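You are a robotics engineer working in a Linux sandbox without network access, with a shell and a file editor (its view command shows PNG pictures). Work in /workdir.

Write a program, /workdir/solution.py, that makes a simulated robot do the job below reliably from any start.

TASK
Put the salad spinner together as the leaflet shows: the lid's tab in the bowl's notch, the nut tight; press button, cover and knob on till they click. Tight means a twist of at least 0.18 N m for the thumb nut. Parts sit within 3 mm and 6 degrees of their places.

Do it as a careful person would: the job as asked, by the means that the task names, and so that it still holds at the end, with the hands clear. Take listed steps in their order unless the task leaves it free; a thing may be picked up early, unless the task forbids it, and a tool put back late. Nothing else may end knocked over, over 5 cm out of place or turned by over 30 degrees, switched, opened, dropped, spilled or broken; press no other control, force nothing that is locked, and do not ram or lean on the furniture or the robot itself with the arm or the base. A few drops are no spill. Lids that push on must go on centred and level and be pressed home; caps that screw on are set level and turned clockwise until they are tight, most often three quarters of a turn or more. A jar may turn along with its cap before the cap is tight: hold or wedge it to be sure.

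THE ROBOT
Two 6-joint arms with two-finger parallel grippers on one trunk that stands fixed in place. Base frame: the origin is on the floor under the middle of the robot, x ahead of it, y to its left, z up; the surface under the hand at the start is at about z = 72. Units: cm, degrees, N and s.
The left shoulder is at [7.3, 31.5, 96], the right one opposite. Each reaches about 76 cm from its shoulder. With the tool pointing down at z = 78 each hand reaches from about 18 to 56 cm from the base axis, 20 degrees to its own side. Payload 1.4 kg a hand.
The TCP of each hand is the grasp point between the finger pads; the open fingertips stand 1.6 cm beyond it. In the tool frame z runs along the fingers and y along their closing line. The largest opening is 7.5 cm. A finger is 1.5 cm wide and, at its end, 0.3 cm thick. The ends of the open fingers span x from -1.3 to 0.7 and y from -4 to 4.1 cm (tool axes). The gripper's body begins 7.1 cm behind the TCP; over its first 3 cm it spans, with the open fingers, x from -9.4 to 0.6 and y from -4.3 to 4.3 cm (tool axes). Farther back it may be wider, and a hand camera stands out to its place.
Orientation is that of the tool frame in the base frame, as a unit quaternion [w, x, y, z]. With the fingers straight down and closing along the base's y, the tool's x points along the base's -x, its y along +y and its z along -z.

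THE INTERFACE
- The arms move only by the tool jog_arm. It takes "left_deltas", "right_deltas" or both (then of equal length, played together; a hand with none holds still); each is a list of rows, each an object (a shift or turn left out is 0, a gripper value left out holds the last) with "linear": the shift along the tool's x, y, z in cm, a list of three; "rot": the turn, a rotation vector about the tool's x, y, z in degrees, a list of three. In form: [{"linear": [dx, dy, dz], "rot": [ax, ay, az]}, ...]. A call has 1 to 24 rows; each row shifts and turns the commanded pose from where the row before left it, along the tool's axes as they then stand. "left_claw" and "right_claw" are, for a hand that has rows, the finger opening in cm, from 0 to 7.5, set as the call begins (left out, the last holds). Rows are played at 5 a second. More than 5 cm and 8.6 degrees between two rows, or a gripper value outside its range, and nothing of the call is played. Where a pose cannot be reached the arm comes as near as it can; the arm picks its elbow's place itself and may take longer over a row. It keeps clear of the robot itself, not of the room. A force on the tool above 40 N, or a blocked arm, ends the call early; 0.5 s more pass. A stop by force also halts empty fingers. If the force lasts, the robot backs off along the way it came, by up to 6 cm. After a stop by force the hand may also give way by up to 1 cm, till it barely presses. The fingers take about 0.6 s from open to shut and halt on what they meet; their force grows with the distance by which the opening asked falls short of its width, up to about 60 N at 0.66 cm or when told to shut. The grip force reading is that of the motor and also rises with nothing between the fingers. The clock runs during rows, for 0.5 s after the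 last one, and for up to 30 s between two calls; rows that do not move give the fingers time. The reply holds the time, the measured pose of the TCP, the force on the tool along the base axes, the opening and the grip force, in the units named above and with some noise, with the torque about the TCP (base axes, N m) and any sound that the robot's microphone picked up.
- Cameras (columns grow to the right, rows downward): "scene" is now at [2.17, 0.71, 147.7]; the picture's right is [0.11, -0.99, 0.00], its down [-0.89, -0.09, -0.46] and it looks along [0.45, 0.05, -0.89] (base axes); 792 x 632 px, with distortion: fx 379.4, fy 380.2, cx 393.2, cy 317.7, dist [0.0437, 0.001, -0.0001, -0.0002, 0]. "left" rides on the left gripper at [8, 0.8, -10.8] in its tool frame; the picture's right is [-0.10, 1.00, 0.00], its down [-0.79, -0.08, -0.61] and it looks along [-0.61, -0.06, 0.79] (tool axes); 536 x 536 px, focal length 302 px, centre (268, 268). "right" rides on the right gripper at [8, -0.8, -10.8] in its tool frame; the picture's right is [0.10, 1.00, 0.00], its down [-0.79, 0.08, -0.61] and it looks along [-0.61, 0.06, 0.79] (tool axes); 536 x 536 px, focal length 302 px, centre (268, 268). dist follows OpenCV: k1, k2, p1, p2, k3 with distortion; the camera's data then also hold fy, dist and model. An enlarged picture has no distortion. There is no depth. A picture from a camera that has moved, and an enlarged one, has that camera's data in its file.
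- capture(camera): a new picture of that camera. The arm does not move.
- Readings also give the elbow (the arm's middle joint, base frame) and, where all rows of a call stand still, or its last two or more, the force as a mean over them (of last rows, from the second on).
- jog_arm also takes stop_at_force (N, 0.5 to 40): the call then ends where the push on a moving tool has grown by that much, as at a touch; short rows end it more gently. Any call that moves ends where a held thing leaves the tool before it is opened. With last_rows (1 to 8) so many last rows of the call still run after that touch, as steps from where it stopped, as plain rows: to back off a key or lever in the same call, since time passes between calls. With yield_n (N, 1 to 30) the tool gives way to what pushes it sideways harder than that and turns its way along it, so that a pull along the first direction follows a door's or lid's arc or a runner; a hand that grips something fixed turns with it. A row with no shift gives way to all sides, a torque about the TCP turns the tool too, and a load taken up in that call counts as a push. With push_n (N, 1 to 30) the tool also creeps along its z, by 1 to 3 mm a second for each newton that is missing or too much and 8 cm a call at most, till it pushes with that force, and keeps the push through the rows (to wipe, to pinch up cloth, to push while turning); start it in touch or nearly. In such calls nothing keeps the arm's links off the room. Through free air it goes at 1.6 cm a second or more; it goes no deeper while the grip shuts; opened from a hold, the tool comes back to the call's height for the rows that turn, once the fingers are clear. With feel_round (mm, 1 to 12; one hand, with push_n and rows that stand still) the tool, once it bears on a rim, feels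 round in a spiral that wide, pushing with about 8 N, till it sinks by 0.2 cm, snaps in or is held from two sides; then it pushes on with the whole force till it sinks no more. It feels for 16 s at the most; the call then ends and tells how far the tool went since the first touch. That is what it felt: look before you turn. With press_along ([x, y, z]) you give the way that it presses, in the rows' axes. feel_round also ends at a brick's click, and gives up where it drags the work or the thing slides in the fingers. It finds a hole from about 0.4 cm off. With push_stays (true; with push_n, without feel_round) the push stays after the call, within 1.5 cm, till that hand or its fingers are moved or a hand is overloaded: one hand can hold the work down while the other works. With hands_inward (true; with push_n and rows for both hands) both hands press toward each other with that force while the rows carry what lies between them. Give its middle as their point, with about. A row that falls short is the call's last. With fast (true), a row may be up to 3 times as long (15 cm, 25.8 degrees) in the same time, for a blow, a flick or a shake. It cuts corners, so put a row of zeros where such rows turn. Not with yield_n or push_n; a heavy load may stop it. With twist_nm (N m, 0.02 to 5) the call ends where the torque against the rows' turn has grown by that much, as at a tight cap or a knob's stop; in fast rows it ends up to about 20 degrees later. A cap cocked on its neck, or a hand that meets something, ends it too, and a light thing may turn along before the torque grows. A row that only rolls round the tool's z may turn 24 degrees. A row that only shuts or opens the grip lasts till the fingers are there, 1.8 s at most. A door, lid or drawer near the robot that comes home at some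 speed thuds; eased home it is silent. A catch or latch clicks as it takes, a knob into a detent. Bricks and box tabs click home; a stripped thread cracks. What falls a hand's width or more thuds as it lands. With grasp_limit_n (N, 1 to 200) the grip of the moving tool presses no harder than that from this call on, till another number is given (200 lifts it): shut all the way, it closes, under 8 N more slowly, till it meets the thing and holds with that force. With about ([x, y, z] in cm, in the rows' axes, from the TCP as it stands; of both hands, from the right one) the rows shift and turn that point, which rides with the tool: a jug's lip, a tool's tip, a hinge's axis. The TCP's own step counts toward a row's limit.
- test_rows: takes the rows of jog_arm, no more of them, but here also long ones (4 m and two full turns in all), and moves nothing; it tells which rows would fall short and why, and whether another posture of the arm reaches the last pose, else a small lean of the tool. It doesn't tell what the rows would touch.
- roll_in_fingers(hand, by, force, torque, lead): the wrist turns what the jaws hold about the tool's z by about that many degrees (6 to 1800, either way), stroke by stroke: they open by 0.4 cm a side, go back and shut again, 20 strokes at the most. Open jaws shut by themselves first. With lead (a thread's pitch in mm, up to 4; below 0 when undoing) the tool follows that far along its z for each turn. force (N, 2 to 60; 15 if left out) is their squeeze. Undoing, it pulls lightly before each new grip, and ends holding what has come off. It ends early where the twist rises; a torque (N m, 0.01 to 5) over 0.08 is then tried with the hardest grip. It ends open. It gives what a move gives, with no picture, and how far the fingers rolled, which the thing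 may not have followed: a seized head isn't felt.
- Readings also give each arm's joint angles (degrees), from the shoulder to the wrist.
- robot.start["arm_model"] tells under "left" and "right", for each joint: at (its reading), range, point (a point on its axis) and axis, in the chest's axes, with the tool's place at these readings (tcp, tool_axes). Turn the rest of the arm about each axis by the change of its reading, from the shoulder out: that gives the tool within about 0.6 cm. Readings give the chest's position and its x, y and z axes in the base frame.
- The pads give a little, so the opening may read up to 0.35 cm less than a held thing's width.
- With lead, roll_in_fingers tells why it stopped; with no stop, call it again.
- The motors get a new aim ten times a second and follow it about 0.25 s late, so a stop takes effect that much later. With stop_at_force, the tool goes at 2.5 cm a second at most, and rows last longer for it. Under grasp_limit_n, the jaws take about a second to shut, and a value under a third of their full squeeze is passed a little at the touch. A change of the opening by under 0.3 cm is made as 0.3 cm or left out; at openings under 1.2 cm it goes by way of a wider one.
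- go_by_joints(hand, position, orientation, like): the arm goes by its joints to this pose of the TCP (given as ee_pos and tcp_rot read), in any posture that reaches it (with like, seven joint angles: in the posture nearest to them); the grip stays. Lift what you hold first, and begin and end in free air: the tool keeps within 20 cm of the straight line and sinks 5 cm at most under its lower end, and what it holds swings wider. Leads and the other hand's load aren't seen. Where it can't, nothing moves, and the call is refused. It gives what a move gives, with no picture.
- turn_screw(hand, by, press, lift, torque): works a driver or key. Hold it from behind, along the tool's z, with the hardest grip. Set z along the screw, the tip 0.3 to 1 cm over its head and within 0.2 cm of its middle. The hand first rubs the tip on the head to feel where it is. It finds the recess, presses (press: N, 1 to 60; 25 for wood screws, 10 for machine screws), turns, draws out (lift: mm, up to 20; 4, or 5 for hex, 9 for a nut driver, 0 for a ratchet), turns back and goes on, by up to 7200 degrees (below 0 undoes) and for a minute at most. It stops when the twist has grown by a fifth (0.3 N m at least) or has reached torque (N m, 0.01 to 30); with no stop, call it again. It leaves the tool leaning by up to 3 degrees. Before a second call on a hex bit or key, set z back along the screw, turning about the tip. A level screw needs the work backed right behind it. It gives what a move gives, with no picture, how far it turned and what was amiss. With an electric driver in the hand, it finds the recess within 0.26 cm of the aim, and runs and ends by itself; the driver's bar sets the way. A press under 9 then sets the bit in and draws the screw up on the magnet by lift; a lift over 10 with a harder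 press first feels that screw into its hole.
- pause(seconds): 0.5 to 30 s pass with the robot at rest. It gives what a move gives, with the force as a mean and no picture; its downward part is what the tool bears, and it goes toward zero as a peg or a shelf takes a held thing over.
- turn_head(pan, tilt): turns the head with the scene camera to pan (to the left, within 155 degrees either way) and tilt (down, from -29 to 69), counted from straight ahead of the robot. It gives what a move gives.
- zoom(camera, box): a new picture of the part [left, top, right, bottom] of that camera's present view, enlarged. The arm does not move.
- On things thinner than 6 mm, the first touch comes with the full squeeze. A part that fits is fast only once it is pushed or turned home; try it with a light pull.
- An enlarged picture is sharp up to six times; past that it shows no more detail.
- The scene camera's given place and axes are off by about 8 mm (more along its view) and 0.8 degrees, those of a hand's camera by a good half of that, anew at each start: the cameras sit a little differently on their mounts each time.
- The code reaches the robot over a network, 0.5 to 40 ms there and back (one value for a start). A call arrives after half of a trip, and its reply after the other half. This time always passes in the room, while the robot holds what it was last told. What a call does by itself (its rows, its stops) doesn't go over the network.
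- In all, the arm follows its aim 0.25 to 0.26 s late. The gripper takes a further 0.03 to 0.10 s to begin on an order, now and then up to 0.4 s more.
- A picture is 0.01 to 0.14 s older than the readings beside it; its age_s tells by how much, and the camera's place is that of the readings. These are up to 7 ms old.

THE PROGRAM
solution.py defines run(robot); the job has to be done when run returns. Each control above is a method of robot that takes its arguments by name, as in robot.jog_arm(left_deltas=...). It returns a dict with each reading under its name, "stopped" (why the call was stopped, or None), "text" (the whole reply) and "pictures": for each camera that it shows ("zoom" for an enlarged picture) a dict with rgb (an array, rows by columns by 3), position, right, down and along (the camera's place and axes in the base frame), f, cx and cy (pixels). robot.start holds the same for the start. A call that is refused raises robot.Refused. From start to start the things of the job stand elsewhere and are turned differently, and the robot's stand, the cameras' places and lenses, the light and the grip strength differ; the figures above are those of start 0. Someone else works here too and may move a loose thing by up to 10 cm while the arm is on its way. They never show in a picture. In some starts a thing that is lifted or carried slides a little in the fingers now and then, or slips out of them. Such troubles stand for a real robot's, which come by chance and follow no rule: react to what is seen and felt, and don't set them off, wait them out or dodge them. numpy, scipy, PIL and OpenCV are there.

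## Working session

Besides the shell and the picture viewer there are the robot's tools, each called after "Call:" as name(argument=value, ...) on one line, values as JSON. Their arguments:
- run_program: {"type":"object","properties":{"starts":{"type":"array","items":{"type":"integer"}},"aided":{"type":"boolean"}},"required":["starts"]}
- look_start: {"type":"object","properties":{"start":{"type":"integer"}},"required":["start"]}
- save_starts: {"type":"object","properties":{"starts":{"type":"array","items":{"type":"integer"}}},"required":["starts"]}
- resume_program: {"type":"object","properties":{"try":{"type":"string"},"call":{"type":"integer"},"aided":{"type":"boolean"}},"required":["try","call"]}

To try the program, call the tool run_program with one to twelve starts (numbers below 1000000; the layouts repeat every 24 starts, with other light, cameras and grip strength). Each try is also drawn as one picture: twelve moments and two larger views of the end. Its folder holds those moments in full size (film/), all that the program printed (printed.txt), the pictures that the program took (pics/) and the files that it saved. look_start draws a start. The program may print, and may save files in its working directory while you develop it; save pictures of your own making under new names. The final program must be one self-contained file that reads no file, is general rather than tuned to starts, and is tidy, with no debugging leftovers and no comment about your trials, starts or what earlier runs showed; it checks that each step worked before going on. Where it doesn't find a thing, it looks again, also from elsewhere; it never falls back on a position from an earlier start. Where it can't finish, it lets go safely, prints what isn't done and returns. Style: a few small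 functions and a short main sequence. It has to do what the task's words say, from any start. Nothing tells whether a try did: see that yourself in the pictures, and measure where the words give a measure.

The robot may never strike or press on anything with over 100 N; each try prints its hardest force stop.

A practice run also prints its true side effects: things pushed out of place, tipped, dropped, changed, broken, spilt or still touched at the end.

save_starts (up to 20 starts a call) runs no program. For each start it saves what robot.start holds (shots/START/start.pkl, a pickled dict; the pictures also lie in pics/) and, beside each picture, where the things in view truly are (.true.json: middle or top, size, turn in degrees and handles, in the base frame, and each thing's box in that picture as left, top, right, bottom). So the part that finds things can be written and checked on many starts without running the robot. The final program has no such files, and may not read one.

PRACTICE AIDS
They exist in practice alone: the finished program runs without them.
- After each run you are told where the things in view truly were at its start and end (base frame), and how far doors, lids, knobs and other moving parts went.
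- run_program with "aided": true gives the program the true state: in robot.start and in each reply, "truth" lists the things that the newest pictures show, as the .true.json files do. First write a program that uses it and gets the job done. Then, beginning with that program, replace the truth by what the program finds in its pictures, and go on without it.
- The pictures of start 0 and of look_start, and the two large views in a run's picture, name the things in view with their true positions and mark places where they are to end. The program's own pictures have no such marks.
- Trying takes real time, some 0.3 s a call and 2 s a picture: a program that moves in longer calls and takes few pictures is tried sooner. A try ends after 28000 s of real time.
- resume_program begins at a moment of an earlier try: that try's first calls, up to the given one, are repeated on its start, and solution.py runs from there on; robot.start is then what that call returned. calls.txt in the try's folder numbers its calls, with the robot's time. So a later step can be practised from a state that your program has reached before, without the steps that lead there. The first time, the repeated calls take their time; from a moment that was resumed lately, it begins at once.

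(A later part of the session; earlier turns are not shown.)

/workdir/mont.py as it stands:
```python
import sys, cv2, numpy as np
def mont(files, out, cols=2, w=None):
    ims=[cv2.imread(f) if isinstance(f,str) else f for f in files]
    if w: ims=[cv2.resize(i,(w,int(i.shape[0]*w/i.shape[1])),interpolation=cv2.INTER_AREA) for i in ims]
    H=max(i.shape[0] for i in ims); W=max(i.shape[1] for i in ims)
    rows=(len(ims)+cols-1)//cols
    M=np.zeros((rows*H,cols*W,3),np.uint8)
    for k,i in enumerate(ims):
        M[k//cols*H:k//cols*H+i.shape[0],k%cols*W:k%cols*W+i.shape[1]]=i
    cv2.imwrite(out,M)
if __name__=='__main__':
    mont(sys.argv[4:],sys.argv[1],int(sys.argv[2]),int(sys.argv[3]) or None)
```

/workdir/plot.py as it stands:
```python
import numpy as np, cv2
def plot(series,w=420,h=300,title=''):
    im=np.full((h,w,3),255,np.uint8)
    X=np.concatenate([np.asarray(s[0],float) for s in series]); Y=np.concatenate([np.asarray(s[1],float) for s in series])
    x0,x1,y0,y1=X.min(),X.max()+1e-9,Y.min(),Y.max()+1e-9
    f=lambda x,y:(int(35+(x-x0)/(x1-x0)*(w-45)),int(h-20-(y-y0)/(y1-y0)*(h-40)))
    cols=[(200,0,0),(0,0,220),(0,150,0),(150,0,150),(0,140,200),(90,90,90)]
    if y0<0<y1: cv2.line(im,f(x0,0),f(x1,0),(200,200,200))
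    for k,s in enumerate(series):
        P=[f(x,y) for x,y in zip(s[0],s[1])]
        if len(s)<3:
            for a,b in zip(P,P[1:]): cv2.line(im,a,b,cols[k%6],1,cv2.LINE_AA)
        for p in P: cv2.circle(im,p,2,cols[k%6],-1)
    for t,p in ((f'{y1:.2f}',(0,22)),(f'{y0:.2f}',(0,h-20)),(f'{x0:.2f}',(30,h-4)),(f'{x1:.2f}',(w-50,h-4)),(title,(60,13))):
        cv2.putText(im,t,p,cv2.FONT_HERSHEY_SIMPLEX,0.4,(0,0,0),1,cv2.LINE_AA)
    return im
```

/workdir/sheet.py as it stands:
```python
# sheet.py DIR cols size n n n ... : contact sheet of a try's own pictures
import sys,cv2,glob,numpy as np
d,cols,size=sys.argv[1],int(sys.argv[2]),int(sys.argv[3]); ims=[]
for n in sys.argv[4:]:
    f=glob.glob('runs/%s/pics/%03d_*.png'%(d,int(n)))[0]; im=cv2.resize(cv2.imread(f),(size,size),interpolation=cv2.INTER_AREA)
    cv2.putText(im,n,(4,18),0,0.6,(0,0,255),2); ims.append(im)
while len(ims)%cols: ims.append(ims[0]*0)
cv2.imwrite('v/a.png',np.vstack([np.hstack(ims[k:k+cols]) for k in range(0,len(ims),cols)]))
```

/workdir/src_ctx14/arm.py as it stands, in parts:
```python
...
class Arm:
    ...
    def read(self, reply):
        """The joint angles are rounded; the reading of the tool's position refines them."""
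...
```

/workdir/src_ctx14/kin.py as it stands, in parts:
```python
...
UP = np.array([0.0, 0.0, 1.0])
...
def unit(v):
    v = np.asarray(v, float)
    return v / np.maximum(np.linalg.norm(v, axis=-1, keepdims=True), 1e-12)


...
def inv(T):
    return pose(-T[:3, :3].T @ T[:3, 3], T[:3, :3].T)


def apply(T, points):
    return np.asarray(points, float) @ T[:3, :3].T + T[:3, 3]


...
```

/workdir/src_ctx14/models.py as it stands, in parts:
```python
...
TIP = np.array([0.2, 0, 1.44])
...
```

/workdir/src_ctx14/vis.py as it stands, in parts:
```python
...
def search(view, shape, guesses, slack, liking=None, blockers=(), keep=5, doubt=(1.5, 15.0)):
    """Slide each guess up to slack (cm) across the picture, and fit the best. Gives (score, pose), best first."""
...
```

```bash
cd /workdir && cat src/models.py && cat src/plan.py && grep -h "gripped" runs/06*_start*/log.txt | grep "want 0.46" | awk '{print $4}' | sort -n | uniq -c
```

```text
# ---------------------------------------------------------------- models of the hand and the parts

TIP = np.array([0.2, 0, 1.44])
FINGER = np.array([[[-8.5, 0.18, -7.0], [0.82, 0.18, -7.0], [0.82, 3.0, -7.0], [-8.5, 2.6, -7.0]],
                   [[-4.5, 0.18, -3.0], [0.82, 0.18, -3.5], [0.82, 1.43, -3.5], [-4.5, 1.06, -3.0]],
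                   [[-1.59, 0.0, 0.3], [0.79, 0.0, -1.45], [0.79, 0.61, -1.45], [-1.59, 0.35, 0.3]],
                   [[-0.48, 0.0, 1.43], [0.57, 0.0, 1.44], [0.57, 0.27, 1.44], [-0.48, 0.27, 1.43]]])


def fingertips(opening):
    """The ends of both fingers in the tool frame, as the hand camera sees them."""
    one = FINGER[1:] + [0, opening / 2, 0]
    shape = Shape(one, one[:, ::-1] * [1, -1, 1])
    root = (shape.ends[:, :, 2] < -2.9).all(1)
    shape.normals[root], shape.sharp[root] = 0, False
    return shape


class Hand(Shape):
    """Fingers and body of a hand, for what they hide."""

    def __init__(self, opening, margin):
        one = FINGER + [0, opening / 2, 0] + margin * np.array([[-1, -1, 1], [1, -1, 1], [1, 1, 1], [-1, 1, 1]])
        super().__init__(one, one[:, ::-1] * [1, -1, 1], prism(oblong(10, 9), -26, -7.1, at=(-4.4, 0)))


def crank_outline():
    arc = circle(0.7, 24)
    half = np.concatenate([[5.9, 0.27] + arc[:7], [[1.4, 1.4]], [-0.7, 0.7] + arc[6:13]])
    return np.concatenate([half, half[::-1] * [1, -1]])


def mouth(outline, z, at=(0, 0)):
    """The mouth of a hole in a top face at this height, or at height 0 in the underside."""
    return prism(outline, *((z - 0.2, z) if z else (0, 0.2)), at=at)


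AXLE, BOSS, PIN = (3.456, 0), (-6.0, 0), (5.5, 0)
SHAFT = [lathe((0.77, 0), (0.77, 2.45), (0.62, 2.6)), prism(oblong(0.79, 0.79), 2.6, 4.0)]
SHAPES = {
    'bowl': Shape(
        lathe((8.03, 0), (8.03, 0.37), (9.49, 9.93), (7.6, 1.8), (7.1, 0.9), (6.2, 0.45), (0.01, 0.4), n=72),
        lathe((1.4, 0.55), (1.4, 1.05)), lathe((0.5, 1.05), (0.5, 2.35), (0.1, 2.75), n=24),
        np.array([[[-0.9, y, 8.85], [0, y, 7.1], [0.9, y, 8.85]] for y in (-9.57, -9.6)])),
    'basket': Shape(
        lathe((7.06, 0), (8.25, 6.52), (8.45, 6.52), (8.45, 7.39), (7.99, 7.39), (7.99, 6.52), (6.7, 1.8), (6.3, 0.9),
              (5.5, 0.3), (0.01, 0.1), n=72),
        lathe((1.3, 0.3), (1.3, 1.08)), mouth(circle(0.56), 1.08)),
    'drive plate': Shape(
        lathe((8.45, -0.3), (8.45, 0), n=72), *SHAFT,
        *[apply(turn(z=45 * k), prism(oblong(6.58, 0.16), 0, 0.13, at=(4.49, 0))) for k in range(8)]),
    'lid': Shape(
        lathe((9.7, -0.4), (9.7, 0), n=72), prism(circle(1.22), -0.2, 0), lathe((0.9, 0), (0.9, 0.85), at=AXLE),
        lathe((0.38, 0.85), (0.38, 5.38), (0.29, 5.48), at=AXLE, n=24),
        lathe((1.5, 0), (1.5, 1.4), at=BOSS), mouth(circle(1.2), 1.4, BOSS),
        *[prism(oblong(2.36, 0.2), 0, 0.32, at=(x, y)) for x in (-0.4, 4.23) for y in (-3.11, 3.11)],
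        prism(oblong(2.0, 1.15), -0.8, 0, at=(0, -9.5))),
    'bush': Shape(
        lathe((1.03, 0), (1.15, 0.12), (1.15, 0.6)), lathe((1.6, 0.6), (1.6, 1.4)),
        mouth(circle(0.853), 1.4), mouth(circle(0.853), 0)),
    'small gear': Shape(
        prism(cog(12, [(0.88, 0.155), (1.12, 0.125), (1.323, 0.054)]), 0, 0.9), lathe((0.88, 0.9), (0.88, 1.7)),
        mouth(oblong(0.886, 0.886), 1.7), mouth(oblong(0.886, 0.886), 0)),
    'large gear': Shape(
        prism(cog(24, [(1.997, 0.154), (2.25, 0.124), (2.443, 0.053)], 7.5), 0, 0.9), lathe((1.02, 0.9), (1.02, 2.6)),
        prism(oblong(1.4, 1.4), 2.6, 3.5), mouth(circle(0.443, 24), 3.5), mouth(circle(0.443, 24), 0)),
    'button': Shape(
        lathe((0.85, 0), (1.0, 0.15), (1.0, 1.42)), lathe((1.4, 1.42), (1.4, 2.31), (0.7, 2.48), (0.01, 2.5))),
    'cover': Shape(
        loft((oblong(8.7, 5.8, 1.13), 0), (oblong(8.7, 5.8, 1.13), 2.9), (oblong(8.1, 5.2, 0.83), 3.2)),
        mouth(circle(1.12), 3.2, (1.41, 0)), mouth(oblong(8.2, 5.3, 0.88), 0)),
    'crank': Shape(
        prism(crank_outline(), 0, 0.9), mouth(oblong(1.5, 1.5), 0.9), mouth(oblong(1.5, 1.5), 0),
        lathe((0.4, 0.9), (0.4, 2.48), (0.28, 2.6), at=PIN, n=24)),
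    'nut': Shape(
        lathe((1.31, 0), (1.31, 1.2), (1.11, 1.5)), mouth(circle(0.45, 24), 0)),
    'knob': Shape(
        lathe((1.09, 0), (1.09, 1.8), (1.245, 2.6), (1.095, 3.1), (0.57, 3.3)), mouth(circle(0.55, 24), 0)),
}


# ---------------------------------------------------------------- choosing how to take a part

def solids(things):
    """Each loft of the (shape, pose, wall) things as a box with round corners; with a wall, as a tube."""
    frames, sizes = [], []
    for shape, T, wall in things:
        for points in (piece.reshape(-1, 3) for piece in shape.lofts):
            middle, half = (points.max(0) + points.min(0)) / 2, np.ptp(points, axis=0) / 2
            corner = (half[:2].sum() - np.abs(points - middle)[:, :2].sum(1).max()) / (2 - np.sqrt(2))
            frames.append(inv(T @ pose(middle)))
            sizes.append([*half, min(corner, *half[:2]), wall or 99])
    return np.array(frames), np.array(sizes)


@functools.cache
def hand_points(opening):
    """Points on the hand, its wrist's motor and its camera's line of sight, each with the room it needs."""
    shares = np.r_[0:2:0.2, 2:3.01:0.125]
    rings = np.array([np.interp(shares, range(4), column) for column in FINGER.reshape(4, -1).T]).T.reshape(-1, 4, 3)
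    one = np.concatenate([np.linspace(rings[:, a], rings[:, b], 4) for a, b in ((0, 1), (3, 2))]).reshape(-1, 3)
    one = np.c_[one + [0, opening / 2, 0], 0.1 + 0.1 * np.maximum(-one[:, 2], 0)]
    body = [[x, y, z, 1.5] for x in (-9.4, -6, -2.7, 0.6) for y in (-4.3, -1.5, 1.5, 4.3) for z in (-7.5, -11, -15)]
    camera = [[8.5, 0, -11.4, 3.1], [4, 0, -10.5, 2.0], *([8 * s, 0, -10.8 * s, 0.2] for s in (0.35, 0.5, 0.65, 0.8))]
    wrist = [[x - 4.4, y, -16.6, 4.0] for x, y in circle(6.3, 12)[3:10]]
    return np.concatenate([one, one * [1, -1, 1, 1], body, camera, wrist])


def room(T, hand, obstacles, floor):
    """How far the hand, in this pose, stays clear of the obstacles and of the floor."""
    points, need = apply(T, hand[:, :3]), hand[:, 3]
    frames, sizes = obstacles
    near = np.linalg.norm(frames[:, :3] @ T[:, 3], axis=1) < np.linalg.norm(sizes[:, :3], axis=1) + 24
    frames, sizes = frames[near], sizes[near, None]
    d = np.abs(points @ frames[:, :3, :3].transpose(0, 2, 1) + frames[:, None, :3, 3]) - sizes[..., :3]
    flat = d[..., :2] + sizes[..., 3:4]
    side = np.linalg.norm(np.maximum(flat, 0), axis=2) + np.minimum(flat.max(2), 0) - sizes[..., 3]
    side = np.maximum(side, -side - sizes[..., 4])
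    distance = np.hypot(np.maximum(side, 0), np.maximum(d[..., 2], 0)) + np.minimum(np.maximum(side, d[..., 2]), 0)
    ground = points[:, 2] - np.where(need > 1.4, BOARD, floor)
    return (np.minimum(distance.min(0, initial=99), ground) - need).min()


def awkwardness(arm, T):
    """What it costs to hold the tool in these poses; endless near the joints' limits."""
    q, slope = arm.joints(T), T[..., 2, 2]
    cost = (q[..., 4] / 45) ** 2 + (q[..., 5] / 65) ** 2 + (np.maximum(-30 - q[..., 2], 0) / 9) ** 2
    cost = cost + 9 * np.maximum(0.8 + slope, 0) ** 2
    return np.where(((q > LOW + 6) & (q < HIGH - 6)).all(-1) & (slope < -0.3), cost, np.inf)


def screening(T, eye, point):
    """What it costs that the wrist, in these tool poses, stands between the eye and the point."""
    wrist = T[..., :3, :3] @ [-4.4, 0, -14] + T[..., :3, 3]
    return (np.maximum(15 - np.linalg.norm(np.cross(wrist - eye, unit(point - eye)), axis=-1), 0) / 5) ** 2


def cheapest(costs, limit):
    """The indices of the costs under the limit, cheapest first."""
    under = np.nonzero(costs < limit)
    return np.transpose(under)[np.argsort(costs[under])]


def free_spots(view, part, others):
    """For either side and the middle, a place near the robot where the table looks bare and even."""
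    spots, reach = [], part.shape.radius + 1.5
    disc = np.concatenate([np.c_[circle(r, 30), np.zeros(30)] for r in np.linspace(0.3, reach, 8)])
    for wish in ((35, 25), (35, 0), (35, -25)):
        places = np.mgrid[-5:13:1.5, -13:13.1:1.5, :1].reshape(3, -1).T + [*wish, BOARD]
        colours = np.log(view.sample(view.project(places[:, None] + disc)[0]) + 10)
        colours -= 0.7 * colours.mean(2, keepdims=True)
        uneven = np.linalg.norm(colours - np.median(colours, axis=1, keepdims=True), axis=2).max(1)
        gaps = [np.linalg.norm((places - other.middle())[:, :2], axis=1) - other.shape.radius for other in others]
        costs = 30 * np.maximum(uneven - 0.1, 0) + np.linalg.norm(places[:, :2] - wish, axis=1) / 8
        costs += np.maximum(reach + 5 - np.min(gaps, axis=0), 0) / 2
        spots.append((costs.min(), places[costs.argmin()]))
    return [spot for cost, spot in spots if cost < max(3, min(spots, key=first)[0] + 0.5)]


class Move:
    """A way to take a part from its start to a goal: to its seat if it goes home, else to a spot on the table."""

    def __init__(self, cost, arm, grip, width, start, goal, home):
        self.cost, self.arm, self.grip, self.width = cost, arm, grip, width
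        self.start, self.goal, self.home = start, goal, home

    def gripping(self):
        return max(self.width - 0.6, 0.1) < self.arm.opening < self.width + 0.6


class Planner:
    """Chooses the least awkward way to move a part, with room for the hand at both ends."""

    def __init__(self, arms, part, seats, obstacles, eye):
        self.arms, self.part, self.seats, self.obstacles = arms, part, np.array(seats), obstacles
        self.grips, self.widths, self.ranks = part.grips
        self.around, self.known = solids(obstacles), {}
        hands = self.seats[:, None] @ self.grips
        self.seating = 1.6 * self.holding(hands)
        if part.name == 'basket':
            self.seating += screening(hands, eye, apply(seats[0], part.shape.middle))
        if not part.big and part.name != 'cover':
            # The hand camera of a hand that leans far sees the lid too much from the side.
            self.seating += (np.maximum(139 - tilt(hands), 0) / 7) ** 2
        self.plenty = 7 + min(self.seating.min(), 20)

    def holding(self, poses):
        return np.array([awkwardness(arm, poses) for arm in self.arms])

    def squeeze(self, T, opening, things, floor):
        """What it costs that the hand has little room; it may brush a thing only as a last resort."""
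        gap = room(T, hand_points(min(opening, 7.5)), things, floor)
        return np.inf if gap < -0.4 else 8 - 20 * gap if gap < 0 else 3 * max(0.15 - gap, 0)

    def taking(self, start):
        """The squeeze, by grip, of taking the part from this pose."""
        things = solids(self.obstacles + [(self.part.shape, start, None)] * (self.part.name != 'basket'))
        on_edge = min(abs(tilt(start) - flat) for flat in (0, 180, *self.part.lying)) > 4
        floor = min(apply(start, self.part.shape.points)[:, 2].min() + 0.6 * on_edge, BOARD + 2)
        return lambda k: self.squeeze(start @ self.grips[k], self.widths[k] + 1.4, things, floor)

    def leaving(self, a, k):
        """The cost of the best seat for this arm and grip, and that seat."""
        best = np.inf, None
        for s, in cheapest(self.seating[a, :, k], self.seating[a, :, k].min() + 1):
            T = rise(self.part.drop) @ self.seats[s] @ self.grips[k]
            key = (np.round(T, 2) + 0.0).tobytes(), self.widths[k]
            if key not in self.known and self.part.name != 'basket':
                self.known[key] = self.squeeze(T, self.widths[k] + 0.7, self.around, TABLE)
            best = min(best, (self.seating[a, s, k] + self.known.get(key, 0), self.seats[s]), key=first)
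        return best

    def direct(self, start, limit=np.inf):
        """The best move from the start to a seat, or None if it would cost more than the limit."""
        costs, taking, best = self.holding(start @ self.grips) + self.ranks, self.taking(start), None
        bounds = costs + self.seating.min(1)
        for a, k in cheapest(bounds, limit):
            if bounds[a, k] >= limit:
                break
            cost, seat = self.leaving(a, k)
            if cost + costs[a, k] < limit and (cost := cost + costs[a, k] + taking(k)) < limit:
                limit, best = cost, Move(cost, self.arms[a], self.grips[k], self.widths[k], start, seat, True)
        return best

    def toppling(self, start, turns):
        """The tilts at which the part, let go so turned, comes to rest, and what that costs."""
        part, tilts = self.part, tilt(turns)
        rests = np.where((tilts < 45) | (part.name == 'crank'), 0, part.lying[0])
        slack = abs(tilts - np.where(rests, np.maximum(rests, 85), 0))
        costs = np.minimum((slack / 14) ** 2, 0.5 + slack / 12)
        costs[slack >= np.where(rests, 21, SWAY.get(part.name, 21))] = np.inf
        # A part is laid on its side only on its way to standing upright.
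        costs[self.upright(start) & (rests > 0)] = np.inf
        return rests, costs

    def upright(self, T):
        return tilt(T) < (100 if self.part.name == 'cover' else 45)

    def remaining(self, start, goal, rest, spot, limit):
        """What is left to do once the part, let go in the goal's pose, has settled at this tilt."""
        settled = pose(R=rot(unit(np.cross(UP, goal[:3, 2])) * (rest - tilt(goal)))) @ goal
        later = self.direct(resting(self.part, settled, *spot, BOARD), min(limit, self.plenty))
        # With no way home from there, upright is best, and next to it lying with the top toward the robot.
        return later.cost if later else self.plenty + rest / 60 * (2 + goal[0, 2]) + 6 * self.upright(start)

    def detour(self, start, spots, limit):
        """The best move to one of the spots, counting what is left to do from there."""
        part, taking, best, seen = self.part, self.taking(start), None, set()
        costs = self.holding(start @ self.grips) + self.ranks
        for k in np.nonzero(costs.min(0) < limit)[0]:
            costs[:, k] += taking(k)
        usable = np.nonzero(costs.min(0) < limit)[0]
        hands = np.array([hand_pose(spot + 2 * UP, heading, lean)
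                          for spot in spots for heading in ROUND for lean in range(-50, 51, 10)])
        turns = hands[:, None, :3, :3] @ self.grips[usable, :3, :3].transpose(0, 2, 1)
        rests, toppling = self.toppling(start, turns)
        bounds = costs[:, None, usable] + self.holding(hands)[..., None] + 1.5 + toppling
        ahead = np.where(rests[..., None], turns[..., 2], turns[..., 0])
        headings = np.degrees(np.arctan2(ahead[..., 1], ahead[..., 0]))
        kinds = np.round(headings % np.where(rests, 360, part.period or 1) / 20)
        for a, h, u in cheapest(bounds, limit):
            spot, k = hands[h, :2, 3], usable[u]
            kind = *spot, rests[h, u], kinds[h, u]
            if bounds[a, h, u] >= limit or kind in seen:
                continue
            goal = resting(part, pose(R=turns[h, u]), *spot, BOARD)
            cost = bounds[a, h, u] + self.squeeze(goal @ self.grips[k], self.widths[k] + 1.2, self.around, BOARD)
            if cost < limit:
                seen.add(kind)
                cost += self.remaining(start, goal, rests[h, u], spot, limit - cost)
            if cost < limit:
                limit, best = cost, Move(cost, self.arms[a], self.grips[k], self.widths[k], start, goal, False)
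        return best
      1 0.45
      3 0.46
      5 0.48
      6 0.49
      5 0.50
      5 0.51
      3 0.52
     10 0.53
      2 0.54
      3 0.55
      1 0.56
      1 0.57
      1 0.58
      1 0.59
      1 0.62
      1 0.65
```

```bash
cd /workdir && ls runs/064_start172/film runs/064_start172/pics | head -80; python - <<'EOF'
import pickle, numpy as np
np.set_printoptions(precision=2,suppress=True,linewidth=200)
m=pickle.load(open('/workdir/runs/064_start172/moves.pkl','rb'))
for x in m:
    if 95<=x['call']<=118: print(x['call'],x['ee_pos'],x['grip_width'],x['grip_force'],x['ft_force'],x['moment'])
EOF
```

```text
runs/064_start172/film:
00_0s.png
01_12s.png
02_22s.png
03_40s.png
04_56s.png
05_82s.png
06_95s.png
07_116s.png
08_129s.png
09_144s.png
10_172s.png
11_186s.png

runs/064_start172/pics:
000_left.json
000_left.png
000_right.json
000_right.png
000_scene.json
000_scene.png
008_scene.json
008_scene.png
009_zoom.json
009_zoom.png
010_zoom.json
010_zoom.png
011_zoom.json
011_zoom.png
012_zoom.json
012_zoom.png
013_zoom.json
013_zoom.png
014_zoom.json
014_zoom.png
015_zoom.json
015_zoom.png
016_zoom.json
016_zoom.png
018_zoom.json
018_zoom.png
019_zoom.json
019_zoom.png
020_zoom.json
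020_zoom.png
021_zoom.json
021_zoom.png
022_zoom.json
022_zoom.png
024_zoom.json
024_zoom.png
025_zoom.json
025_zoom.png
026_zoom.json
026_zoom.png
027_zoom.json
027_zoom.png
028_zoom.json
028_zoom.png
029_zoom.json
029_zoom.png
030_zoom.json
030_zoom.png
032_zoom.json
032_zoom.png
033_zoom.json
033_zoom.png
034_zoom.json
034_zoom.png
035_zoom.json
035_zoom.png
036_zoom.json
036_zoom.png
037_zoom.json
037_zoom.png
041_zoom.json
041_zoom.png
042_zoom.json
042_zoom.png
045_zoom.json
95 [55.58, -14.81, 86.43] 0.53 31.1 [-3.4, -0.4, -1.4] [-0.08, 0.05, -0.04]
96 [56.01, -14.67, 85.34] 0.53 30.5 [-2.2, -0.7, -0.3] [-0.07, 0.06, -0.01]
97 [56.02, -14.71, 83.68] 0.53 31.1 [-3.2, -0.9, -0.4] [-0.03, 0.04, -0.02]
98 [56.44, -14.59, 82.53] 0.53 31.1 [-2.1, -0.2, -0.2] [-0.11, 0.04, -0.05]
100 [56.5, -14.5, 82.55] 0.53 31.2 [-0.1, 1.1, -1.3] [-0.04, -0.01, 0.02]
102 [56.41, -14.49, 82.14] 0.53 31.1 [-0.6, 0.4, 0.3] [-0.06, 0.03, 0.02]
103 [56.37, -14.49, 82.06] 0.53 31.6 [-1.7, -0.4, 0.8] [-0.09, 0.06, -0.03]
104 [56.36, -14.46, 82.05] 0.53 31.1 [0.1, 0.9, 1.4] [-0.11, 0.04, 0.0]
105 [56.44, -14.43, 81.82] 0.53 30.9 [-3.2, -0.6, 2.3] [-0.14, 0.05, 0.02]
106 [56.46, -14.32, 81.77] 0.53 30.9 [-3.8, -1.2, 1.9] [-0.12, 0.02, -0.02]
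107 [56.47, -14.25, 81.64] 0.53 31.0 [-5.5, -0.4, 1.9] [-0.14, -0.01, 0.02]
109 [56.54, -14.1, 81.33] 0.53 30.9 [-4.9, -1.0, 1.7] [-0.14, 0.05, 0.02]
111 [56.59, -14.11, 81.45] 0.53 31.6 [0.2, -0.5, -1.3] [-0.09, 0.01, 0.02]
112 [56.61, -14.05, 81.47] 0.87 0.0 [-0.3, 1.1, -0.6] [-0.17, 0.01, -0.04]
113 [56.34, -14.07, 81.81] 0.87 0.0 [4.9, 0.9, -4.2] [-0.07, -0.08, -0.05]
114 [56.27, -14.55, 83.03] 0.87 0.2 [4.5, 2.1, -4.3] [-0.2, -0.11, 0.01]
115 [26.19, -50.49, 102.96] 0.87 0.1 [2.4, -1.0, -0.6] [-0.19, 0.09, -0.03]
116 [24.02, -50.59, 103.3] 0.87 0.5 [2.2, -2.5, -1.0] [-0.15, -0.01, -0.04]
117 [22.7, -50.53, 103.46] 0.87 0.1 [2.2, -2.1, -0.6] [-0.19, 0.08, -0.01]
```

```bash
cd /workdir && ls runs/064_start172/v01* && python sheet.py runs/064_start172 3 520 86 101 108 110 140 144 2>&1 | tail -2; ls runs/064_start172/pics | tail -40 | tr '\n' ' '
```

```text
runs/064_start172/v0101_watch_basket.jpg
runs/064_start172/v0108_watch_basket.jpg
runs/064_start172/v0110_watch_basket.jpg
runs/064_start172/v0118_inspect_basket.jpg
runs/064_start172/v0119_track_bowl.jpg
runs/064_start172/v0120_track_bowl.jpg
runs/064_start172/v0121_refind_basket.jpg
runs/064_start172/v0123_find_basket.jpg
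runs/064_start172/v0125_find_basket.jpg
runs/064_start172/v0140_find_basket.jpg
runs/064_start172/v0144_find_basket.jpg
runs/064_start172/v0145_find_basket.jpg
runs/064_start172/v0149_find_basket.jpg
runs/064_start172/v0150_find_basket.jpg
      ~~~~~~~~~~~~~~~~~~~~~~~~~~~~~~~~~~~~~~~~~~~~~~~^^^
IndexError: list index out of range
128_zoom.json 128_zoom.png 138_zoom.json 138_zoom.png 139_zoom.json 139_zoom.png 140_zoom.json 140_zoom.png 141_zoom.json 141_zoom.png 142_zoom.json 142_zoom.png 143_zoom.json 143_zoom.png 144_zoom.json 144_zoom.png 146_zoom.json 146_zoom.png 149_zoom.json 149_zoom.png 152_zoom.json 152_zoom.png 156_zoom.json 156_zoom.png 161_zoom.json 161_zoom.png 162_zoom.json 162_zoom.png 166_zoom.json 166_zoom.png 167_zoom.json 167_zoom.png 168_zoom.json 168_zoom.png 171_zoom.json 171_zoom.png 172_zoom.json 172_zoom.png 173_zoom.json 173_zoom.png 
```

View /workdir/v/a.png

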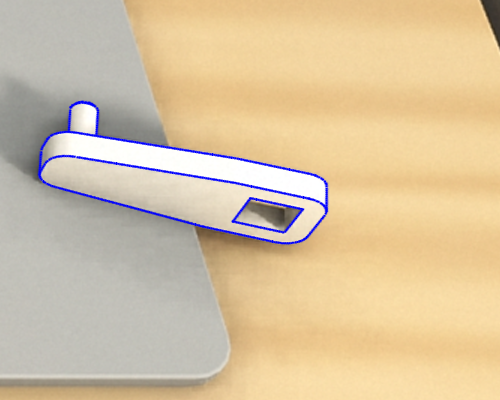

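```bash
cd /workdir && python - <<'EOF'
import cv2,glob,numpy as np
d='runs/064_start172/'
fs=[d+'v0101_watch_basket.jpg',d+'v0110_watch_basket.jpg',d+'v0118_inspect_basket.jpg',d+'pics/146_zoom.png',d+'pics/161_zoom.png',d+'pics/171_zoom.png']
ims=[cv2.resize(cv2.imread(f),(560,500)) for f in fs]
cv2.imwrite('v/a.png',np.vstack([np.hstack(ims[:3]),np.hstack(ims[3:])]))
EOF
```

```text
(no output)
```

View /workdir/v/a.png

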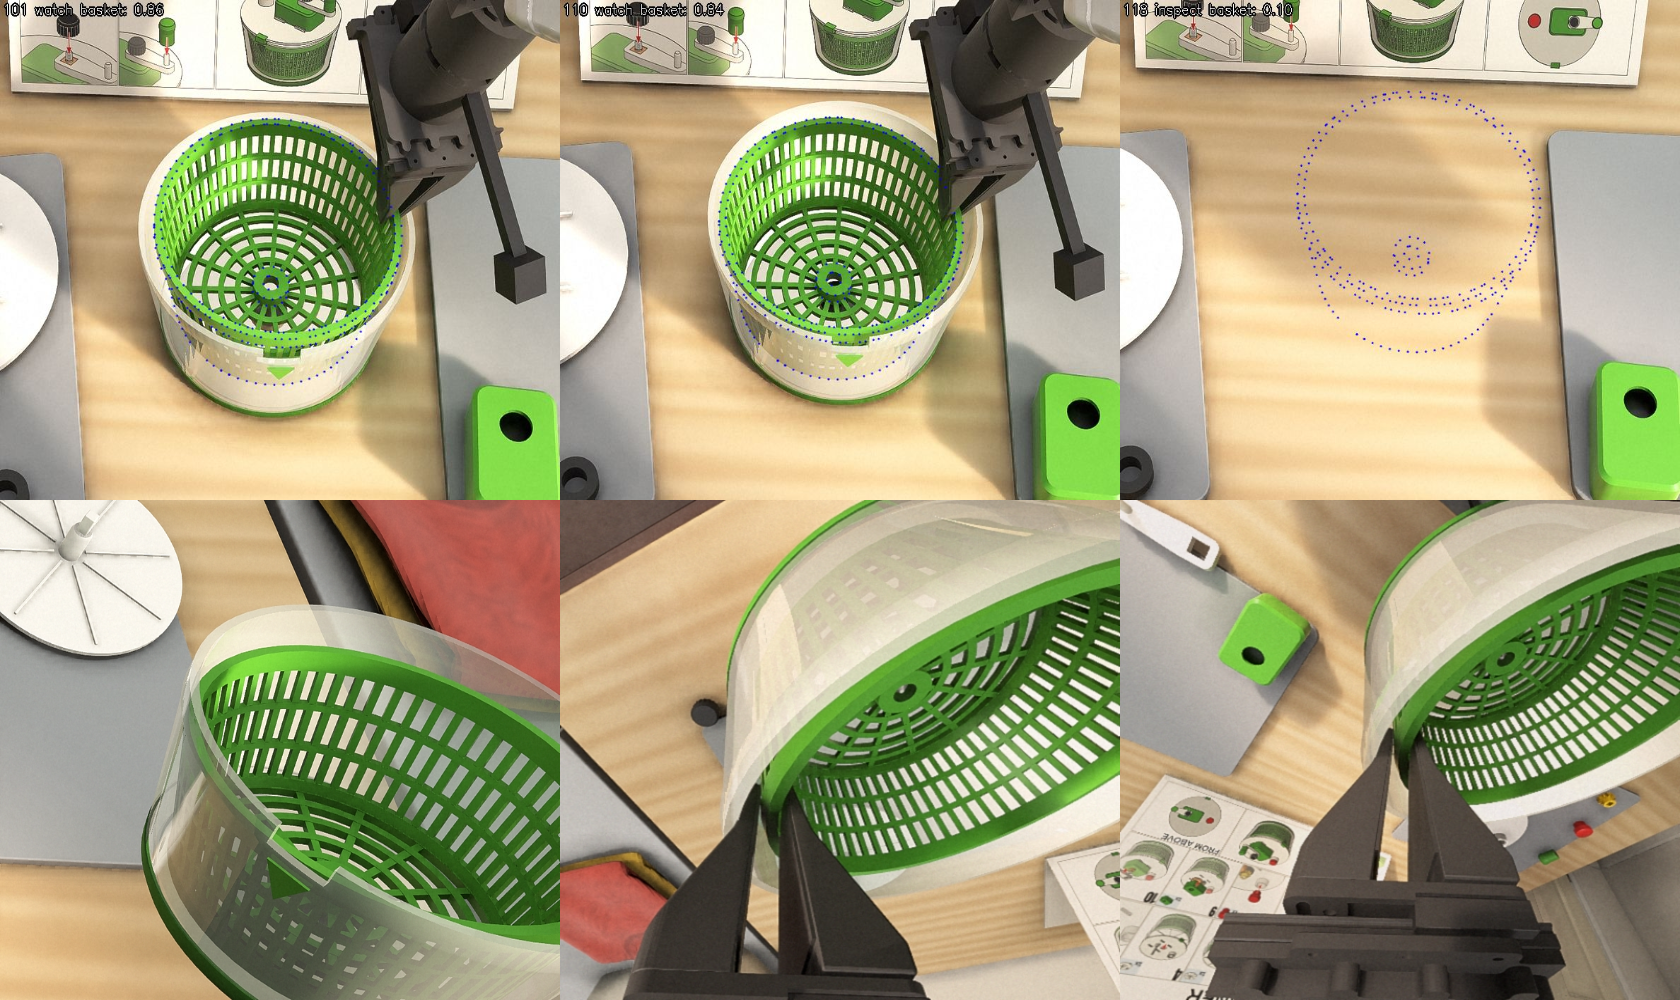

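```bash
cd /workdir && cat > an70.py <<'EOF'
from dev import *
import glob,re,pickle
rows=[]
for d in sorted(glob.glob('runs/05[48]_start*')+glob.glob('runs/06*_start*')):
    try: ck=pickle.load(open(d+'/ck_down_basket.pkl','rb'))
    except Exception: continue
    L=open(d+'/log.txt').read().splitlines()
    g=[l for l in L if 'want 0.46' in l][-1]; g0=float(g.split()[3])
    dn=[l for l in L if '  down [' in l][0]; v=np.array(re.search(r'\[(.*)\]',dn)[1].split(),float)
    ins=[l for l in L if 'INSPECT basket' in l][0]
    n,side,grip,*_=ck['move']; a=ck['arms'][side=='right']
    rel=inv(a['held']) # tool in basket frame
    p=rel[:3,3]; rad=unit(np.r_[p[:2],0]); z=rel[:3,2]
    sag=np.degrees(np.arcsin(-z@rad)); tan=np.degrees(np.arcsin(z@np.cross(UP,rad)))
    c=int(dn.split()[0]); m=[x for x in pickle.load(open(d+'/moves.pkl','rb')) if c<x['call']<=c+4]
    rows.append((sag,'%s g %.2f->%.2f sag %.1f tan %.0f gripz %.2f down %s open %.2f dz %s %s'%(d[5:],g0,a['opening'],sag,tan,apply(grip,TIP)[2],v,m[1]['grip_width'],np.array([x['ee_pos'][2]-m[0]['ee_pos'][2] for x in m[1:]]),re.search(r'\[.*?\]',ins)[0])))
for r in sorted(rows): print(r[1])
EOF
python an70.py
```

```text
064_start181 g 0.48->0.41 sag 3.8 tan 23 gripz 6.45 down [-0.07 -0.06  0.79 -0.63 -0.2  -2.24] open 0.85 dz [0.01 1.19 2.67] [0.2  0.02 0.15]
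058_start43 g 0.48->0.46 sag 4.3 tan 24 gripz 6.45 down [-0.25 -0.06  0.71 -1.22  0.7   0.18] open 0.94 dz [0.01 1.64 2.71] [0.1  0.   0.12]
058_start108 g 0.47->0.43 sag 4.6 tan 39 gripz 6.45 down [-0.29 -0.09  0.85 -0.83  0.68 -3.44] open 0.86 dz [0.03 1.31 3.2 ] [0.13 0.01 0.03]
063_start166 g 0.56->0.50 sag 5.0 tan 34 gripz 6.45 down [-0.4  -0.01  0.91 -1.26  0.76 -0.12] open 0.84 dz [0.08 1.49 2.69] [0.13 0.02 0.04]
058_start68 g 0.52->0.46 sag 5.1 tan 29 gripz 6.45 down [-0.36 -0.05  1.03 -0.87  0.78 -0.51] open 0.96 dz [0.01 1.85 2.82] [0.16 0.03 0.16]
061_start145 g 0.51->0.48 sag 5.3 tan 34 gripz 6.45 down [-0.03 -0.03  1.08 -0.44 -0.86  0.25] open 0.96 dz [0.1  1.61 2.92] [0.08 0.01 0.03]
060_start140 g 0.53->0.49 sag 5.4 tan 29 gripz 6.45 down [-0.26  0.05  1.   -0.56  0.2  -0.89] open 0.99 dz [0.04 1.96 2.68] [0.1  0.05 0.16]
054_start62 g 0.50->0.50 sag 5.6 tan 38 gripz 6.45 down [ 0.39 -0.06  1.04 -0.53 -0.79 -2.39] open 0.97 dz [0.07 1.54 2.83] [0.07 0.01 0.13]
063_start167 g 0.55->0.50 sag 5.6 tan 34 gripz 6.45 down [-0.3   0.    1.06 -0.67  0.24  0.06] open 0.81 dz [0.05 1.29 2.95] [0.11 0.01 0.03]
064_start176 g 0.50->0.50 sag 5.7 tan 39 gripz 6.45 down [ 0.46  0.02  1.07 -0.53 -0.87 -1.46] open 1.01 dz [0.08 1.59 2.79] [0.08 0.   0.16]
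064_start173 g 0.49->0.48 sag 5.7 tan 33 gripz 6.45 down [-0.14 -0.23  1.06 -1.3  -0.34 -0.6 ] open 0.96 dz [0.05 1.24 2.86] [0.08 0.09 0.06]
064_start183 g 0.51->0.51 sag 5.7 tan 18 gripz 6.45 down [ 0.03  0.08  0.95 -0.12 -0.44 -1.82] open 1.01 dz [0.06 1.48 3.08] [0.09 0.02 0.16]
063_start164 g 0.51->0.49 sag 5.8 tan 34 gripz 6.45 down [ 0.26 -0.04  1.16 -0.38 -0.07 -2.86] open 0.99 dz [0.04 1.3  2.58] [0.13 0.01 0.12]
061_start153 g 0.53->0.49 sag 5.8 tan 44 gripz 6.45 down [ 0.18  0.14  1.18  0.31 -0.74 -0.37] open 0.82 dz [0.09 1.37 2.68] [0.03 0.   0.06]
054_start47 g 0.52->0.49 sag 5.8 tan 34 gripz 6.45 down [-0.29  0.08  0.83 -0.79  1.08 -2.46] open 0.99 dz [0.04 2.04 3.11] [0.06 0.02 0.09]
060_start132 g 0.59->0.52 sag 5.9 tan 39 gripz 6.45 down [ 0.25  0.    1.16 -0.76 -0.67 -0.38] open 0.85 dz [0.04 1.7  3.12] [0.04 0.02 0.03]
058_start101 g 0.51->0.48 sag 5.9 tan 34 gripz 6.45 down [-0.26  0.13  1.06 -0.07  0.69 -3.6 ] open 0.78 dz [0.08 1.57 2.93] [0.09 0.01 0.06]
054_start26 g 0.53->0.48 sag 5.9 tan 35 gripz 6.45 down [ 0.25  0.04  1.06 -0.16 -0.35 -1.28] open 0.97 dz [0.1  1.82 3.08] [0.07 0.02 0.07]
064_start178 g 0.53->0.49 sag 5.9 tan 29 gripz 6.45 down [-0.18 -0.02  1.12  0.02 -0.14  0.07] open 0.99 dz [0.08 1.45 3.27] [0.1  0.04 0.16]
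063_start160 g 0.55->0.50 sag 5.9 tan 33 gripz 6.45 down [ 0.16  0.15  0.99 -0.19 -0.76  0.14] open 0.83 dz [0.04 1.45 2.8 ] [0.11 0.01 0.03]
064_start182 g 0.49->0.46 sag 6.0 tan 19 gripz 6.45 down [ 0.04 -0.11  0.96 -1.15 -0.57 -0.39] open 0.90 dz [0.04 1.58 2.97] [0.11 0.02 0.16]
061_start142 g 0.52->0.48 sag 6.0 tan 33 gripz 6.45 down [-0.21  0.08  0.72 -0.55  0.53 -1.82] open 0.96 dz [0.03 1.73 2.84] [0.17 0.04 0.12]
058_start121 g 0.50->0.47 sag 6.0 tan 33 gripz 6.45 down [-0.06  0.1   1.03  0.05  0.11 -2.  ] open 0.95 dz [0.09 1.5  2.73] [0.12 0.01 0.14]
058_start116 g 0.55->0.48 sag 6.1 tan 28 gripz 6.45 down [ 0.13  0.03  0.99 -0.54 -0.11 -0.18] open 0.96 dz [0.08 1.21 2.8 ] [0.09 0.01 0.03]
061_start149 g 0.46->0.42 sag 6.1 tan 34 gripz 6.45 down [-0.33  0.18  0.95 -0.03  0.55 -3.45] open 0.87 dz [0.02 1.37 2.65] [0.07 0.   0.03]
058_start115 g 0.52->0.49 sag 6.2 tan 24 gripz 6.45 down [-0.2   0.03  0.69 -0.86  0.23 -0.07] open 0.97 dz [0.03 1.42 2.79] [0.1  0.05 0.13]
061_start146 g 0.53->0.51 sag 6.2 tan 33 gripz 6.45 down [ 0.39  0.    1.11 -0.44 -0.97 -1.34] open 0.81 dz [0.09 2.01 2.93] [0.02 0.   0.15]
060_start130 g 0.57->0.53 sag 6.2 tan 29 gripz 6.45 down [-0.34  0.08  0.88 -0.88  0.11  0.07] open 0.84 dz [0.09 1.44 2.75] [0.02 0.   0.12]
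058_start105 g 0.54->0.51 sag 6.3 tan 40 gripz 6.45 down [ 0.63 -0.01  1.08 -0.71 -1.02  0.09] open 0.82 dz [0.05 1.68 3.23] [0.08 0.02 0.17]
061_start151 g 0.53->0.49 sag 6.3 tan 19 gripz 6.45 down [-0.28  0.12  0.85 -0.02  0.26 -2.14] open 0.80 dz [0.07 1.92 2.91] [0.04 0.02 0.15]
064_start171 g 0.53->0.49 sag 6.3 tan 29 gripz 6.45 down [-0.03 -0.18  1.07 -1.07  0.08 -2.5 ] open 0.80 dz [0.08 1.72 2.53] [0.15 0.05 0.18]
063_start170 g 0.51->0.48 sag 6.4 tan 33 gripz 6.45 down [ 0.06  0.02  1.08 -0.11 -0.54 -0.41] open 0.95 dz [0.08 2.   2.91] [0.1  0.04 0.19]
061_start143 g 0.50->0.48 sag 6.5 tan 34 gripz 6.45 down [ 0.08  0.12  0.97 -0.05 -0.22 -0.47] open 0.96 dz [0.06 1.63 2.74] [0.08 0.   0.08]
054_start43 g 0.52->0.49 sag 6.5 tan 24 gripz 6.45 down [-0.28  0.02  0.77 -0.7   0.53  0.86] open 0.98 dz [0.02 1.44 2.54] [0.08 0.   0.11]
054_start54 g 0.48->0.46 sag 6.7 tan 25 gripz 6.45 down [-0.25 -0.03  0.8  -0.77  0.26 -0.16] open 0.94 dz [0.07 1.48 3.14] [0.13 0.01 0.05]
061_start147 g 0.50->0.49 sag 6.8 tan 30 gripz 6.45 down [-0.16  0.07  0.7  -0.26  0.36 -0.82] open 0.97 dz [0.08 1.53 2.67] [0.05 0.02 0.  ]
064_start175 g 0.51->0.47 sag 6.8 tan 18 gripz 6.45 down [-0.2  -0.02  0.71 -1.3   0.3  -0.07] open 0.95 dz [0.02 1.5  2.88] [0.11 0.02 0.17]
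064_start174 g 0.53->0.50 sag 6.9 tan 23 gripz 6.45 down [-0.22  0.03  0.82 -0.91  0.49  0.41] open 0.81 dz [0.06 1.08 2.71] [0.07 0.01 0.18]
060_start138 g 0.55->0.51 sag 7.1 tan 29 gripz 6.45 down [ 0.35 -0.07  1.09 -0.56 -0.68 -0.9 ] open 0.81 dz [0.03 1.45 2.97] [0.05 0.02 0.16]
063_start180 g 0.58->0.54 sag 7.1 tan 39 gripz 6.45 down [ 0.27  0.02  1.14 -0.9  -0.98  0.45] open 0.86 dz [0.05 0.92 2.59] [0.01 0.03 0.02]
061_start152 g 0.53->0.48 sag 7.1 tan 19 gripz 6.45 down [-0.21  0.05  1.08  0.05  0.29  0.5 ] open 0.95 dz [0.07 1.49 2.79] [0.08 0.   0.06]
064_start177 g 0.54->0.51 sag 7.2 tan 45 gripz 6.45 down [ 0.14  0.23  1.1  -0.28  0.29 -1.07] open 0.85 dz [0.08 1.3  3.13] [0.18 0.   0.03]
054_start63 g 0.58->0.53 sag 7.3 tan 19 gripz 6.45 down [-0.34  0.05  0.85 -0.28  0.38  0.15] open 0.84 dz [0.05 1.46 2.57] [0.13 0.01 0.15]
063_start156 g 0.54->0.38 sag 7.4 tan 39 gripz 6.45 down [-0.29  0.05  1.08  0.   -0.17 -1.01] open 0.74 dz [0.05 1.79 2.98] [0.17 0.05 0.04]
061_start150 g 0.52->0.48 sag 7.4 tan 24 gripz 6.45 down [-0.14  0.01  1.   -0.54  0.06 -0.32] open 0.96 dz [0.03 1.68 2.97] [0.12 0.01 0.1 ]
054_start79 g 0.57->0.53 sag 7.5 tan 14 gripz 6.45 down [-0.21  0.03  1.   -1.16 -0.09 -1.08] open 0.86 dz [0.03 1.19 2.81] [0.14 0.02 0.13]
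060_start141 g 0.50->0.42 sag 7.7 tan -44 gripz 6.45 down [ 0.37 -0.1   1.38 -0.28 -1.25  1.05] open 0.84 dz [0.1  1.41 2.83] [0.08 0.03 0.22]
060_start134 g 0.48->0.45 sag 7.8 tan 38 gripz 6.45 down [ 0.19  0.06  1.05 -0.22 -0.46 -2.74] open 0.90 dz [0.04 1.27 2.79] [0.2  0.04 0.12]
060_start135 g 0.62->0.55 sag 7.8 tan 19 gripz 6.45 down [-0.28  0.03  1.06 -0.27 -0.04  0.1 ] open 0.86 dz [0.12 1.44 2.79] [0.07 0.02 0.17]
054_start58 g 0.50->0.48 sag 7.8 tan 17 gripz 6.45 down [-0.05  0.21  1.1   0.23 -0.46 -1.02] open 0.92 dz [0.06 1.56 2.75] [0.06 0.04 0.1 ]
060_start139 g 0.46->0.43 sag 7.9 tan 23 gripz 6.45 down [-0.16  0.04  0.86 -0.69  0.3  -1.46] open 0.85 dz [0.1  1.49 2.88] [0.15 0.01 0.12]
060_start136 g 0.49->0.42 sag 8.0 tan 30 gripz 6.45 down [-0.03  0.33  1.04  0.83 -0.66 -7.11] open 0.84 dz [0.1  0.9  2.94] [0.22 0.   0.08]
054_start56 g 0.48->0.45 sag 8.1 tan 19 gripz 6.45 down [-0.05  0.14  0.85 -0.02 -0.41 -1.84] open 0.90 dz [0.07 1.49 2.89] [0.04 0.   0.07]
058_start107 g 0.50->0.47 sag 8.2 tan 24 gripz 6.45 down [-0.45  0.06  0.97 -0.43  1.12 -1.32] open 0.93 dz [0.11 1.69 2.56] [0.1  0.03 0.14]
058_start109 g 0.45->0.42 sag 8.2 tan 28 gripz 6.45 down [-0.41  0.07  0.93 -0.2  -0.36 -0.37] open 0.82 dz [0.07 1.46 2.94] [0.14 0.02 0.17]
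064_start179 g 0.53->0.45 sag 8.2 tan 24 gripz 6.45 down [-0.28 -0.05  1.   -0.9   0.23 -0.09] open 0.94 dz [0.03 1.51 3.24] [0.08 0.03 0.19]
063_start161 g 0.48->0.40 sag 8.2 tan 29 gripz 6.45 down [-0.47 -0.01  1.01 -0.73  0.94 -1.31] open 0.84 dz [0.08 1.33 2.91] [0.08 0.02 0.01]
058_start100 g 0.51->0.45 sag 8.2 tan 18 gripz 6.45 down [ 0.13 -0.03  1.03 -0.53  0.02 -2.49] open 0.90 dz [0.03 1.83 3.04] [0.05 0.04 0.13]
061_start148 g 0.52->0.44 sag 8.2 tan 18 gripz 6.45 down [ 0.2  -0.05  1.02 -0.36 -0.98  0.06] open 0.89 dz [0.07 1.63 3.02] [0.1  0.01 0.09]
054_start41 g 0.49->0.41 sag 8.3 tan 28 gripz 6.45 down [ 0.1   0.25  1.05  0.57 -0.27 -2.94] open 0.85 dz [0.11 1.6  3.13] [0.04 0.   0.13]
063_start155 g 0.48->0.42 sag 8.5 tan 29 gripz 6.45 down [-0.13 -0.09  0.97 -1.08 -0.45 -0.63] open 0.85 dz [0.   1.32 2.74] [0.02 0.02 0.14]
063_start169 g 0.48->0.33 sag 8.6 tan 36 gripz 6.45 down [ 0.12 -0.13  1.09 -1.    0.15 -1.87] open 0.70 dz [0.01 1.7  3.43] [0.17 0.05 0.15]
064_start172 g 0.65->0.53 sag 8.6 tan 18 gripz 6.45 down [ 0.16  0.34  1.11  0.66 -0.73 -0.45] open 0.87 dz [0.02 0.36 1.58] [1.87 1.01 0.35]
061_start144 g 0.49->0.44 sag 8.7 tan 39 gripz 6.45 down [-0.16 -0.02  0.61 -3.95  1.09 -2.47] open 0.87 dz [0.02 1.35 2.55] [0.11 0.01 0.06]
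060_start137 g 0.46->0.40 sag 8.7 tan 28 gripz 6.45 down [-0.33  0.08  0.9  -0.42  0.21 -1.77] open 0.82 dz [0.04 1.37 2.34] [0.05 0.   0.14]
060_start133 g 0.53->0.42 sag 9.0 tan 28 gripz 6.45 down [-0.15  0.08  1.23  0.2   0.07 -1.38] open 0.84 dz [0.09 1.28 2.92] [0.13 0.02 0.07]
060_start131 g 0.50->0.45 sag 9.0 tan 29 gripz 6.45 down [-0.37  0.    1.11 -0.54  0.1  -1.  ] open 0.87 dz [0.07 1.75 2.63] [0.02 0.03 0.02]
063_start168 g 0.49->0.45 sag 9.0 tan 38 gripz 6.45 down [-0.18  0.04  1.1  -0.51 -0.42  0.76] open 0.91 dz [0.12 1.44 2.91] [0.05 0.02 0.06]
063_start162 g 0.49->0.44 sag 9.1 tan 28 gripz 6.45 down [-0.23  0.05  1.13  0.35 -0.62 -0.16] open 0.91 dz [0.04 1.51 2.54] [0.1  0.03 0.08]
058_start112 g 0.51->0.42 sag 9.6 tan 34 gripz 6.45 down [ 0.06  0.16  0.97 -0.01 -0.86  0.34] open 0.86 dz [0.06 1.34 2.74] [0.08 0.01 0.22]
054_start48 g 0.49->0.41 sag 10.2 tan 38 gripz 6.45 down [ 0.54  0.15  1.09  0.1  -1.26 -2.21] open 0.84 dz [0.11 1.61 2.94] [0.11 0.02 0.13]
```

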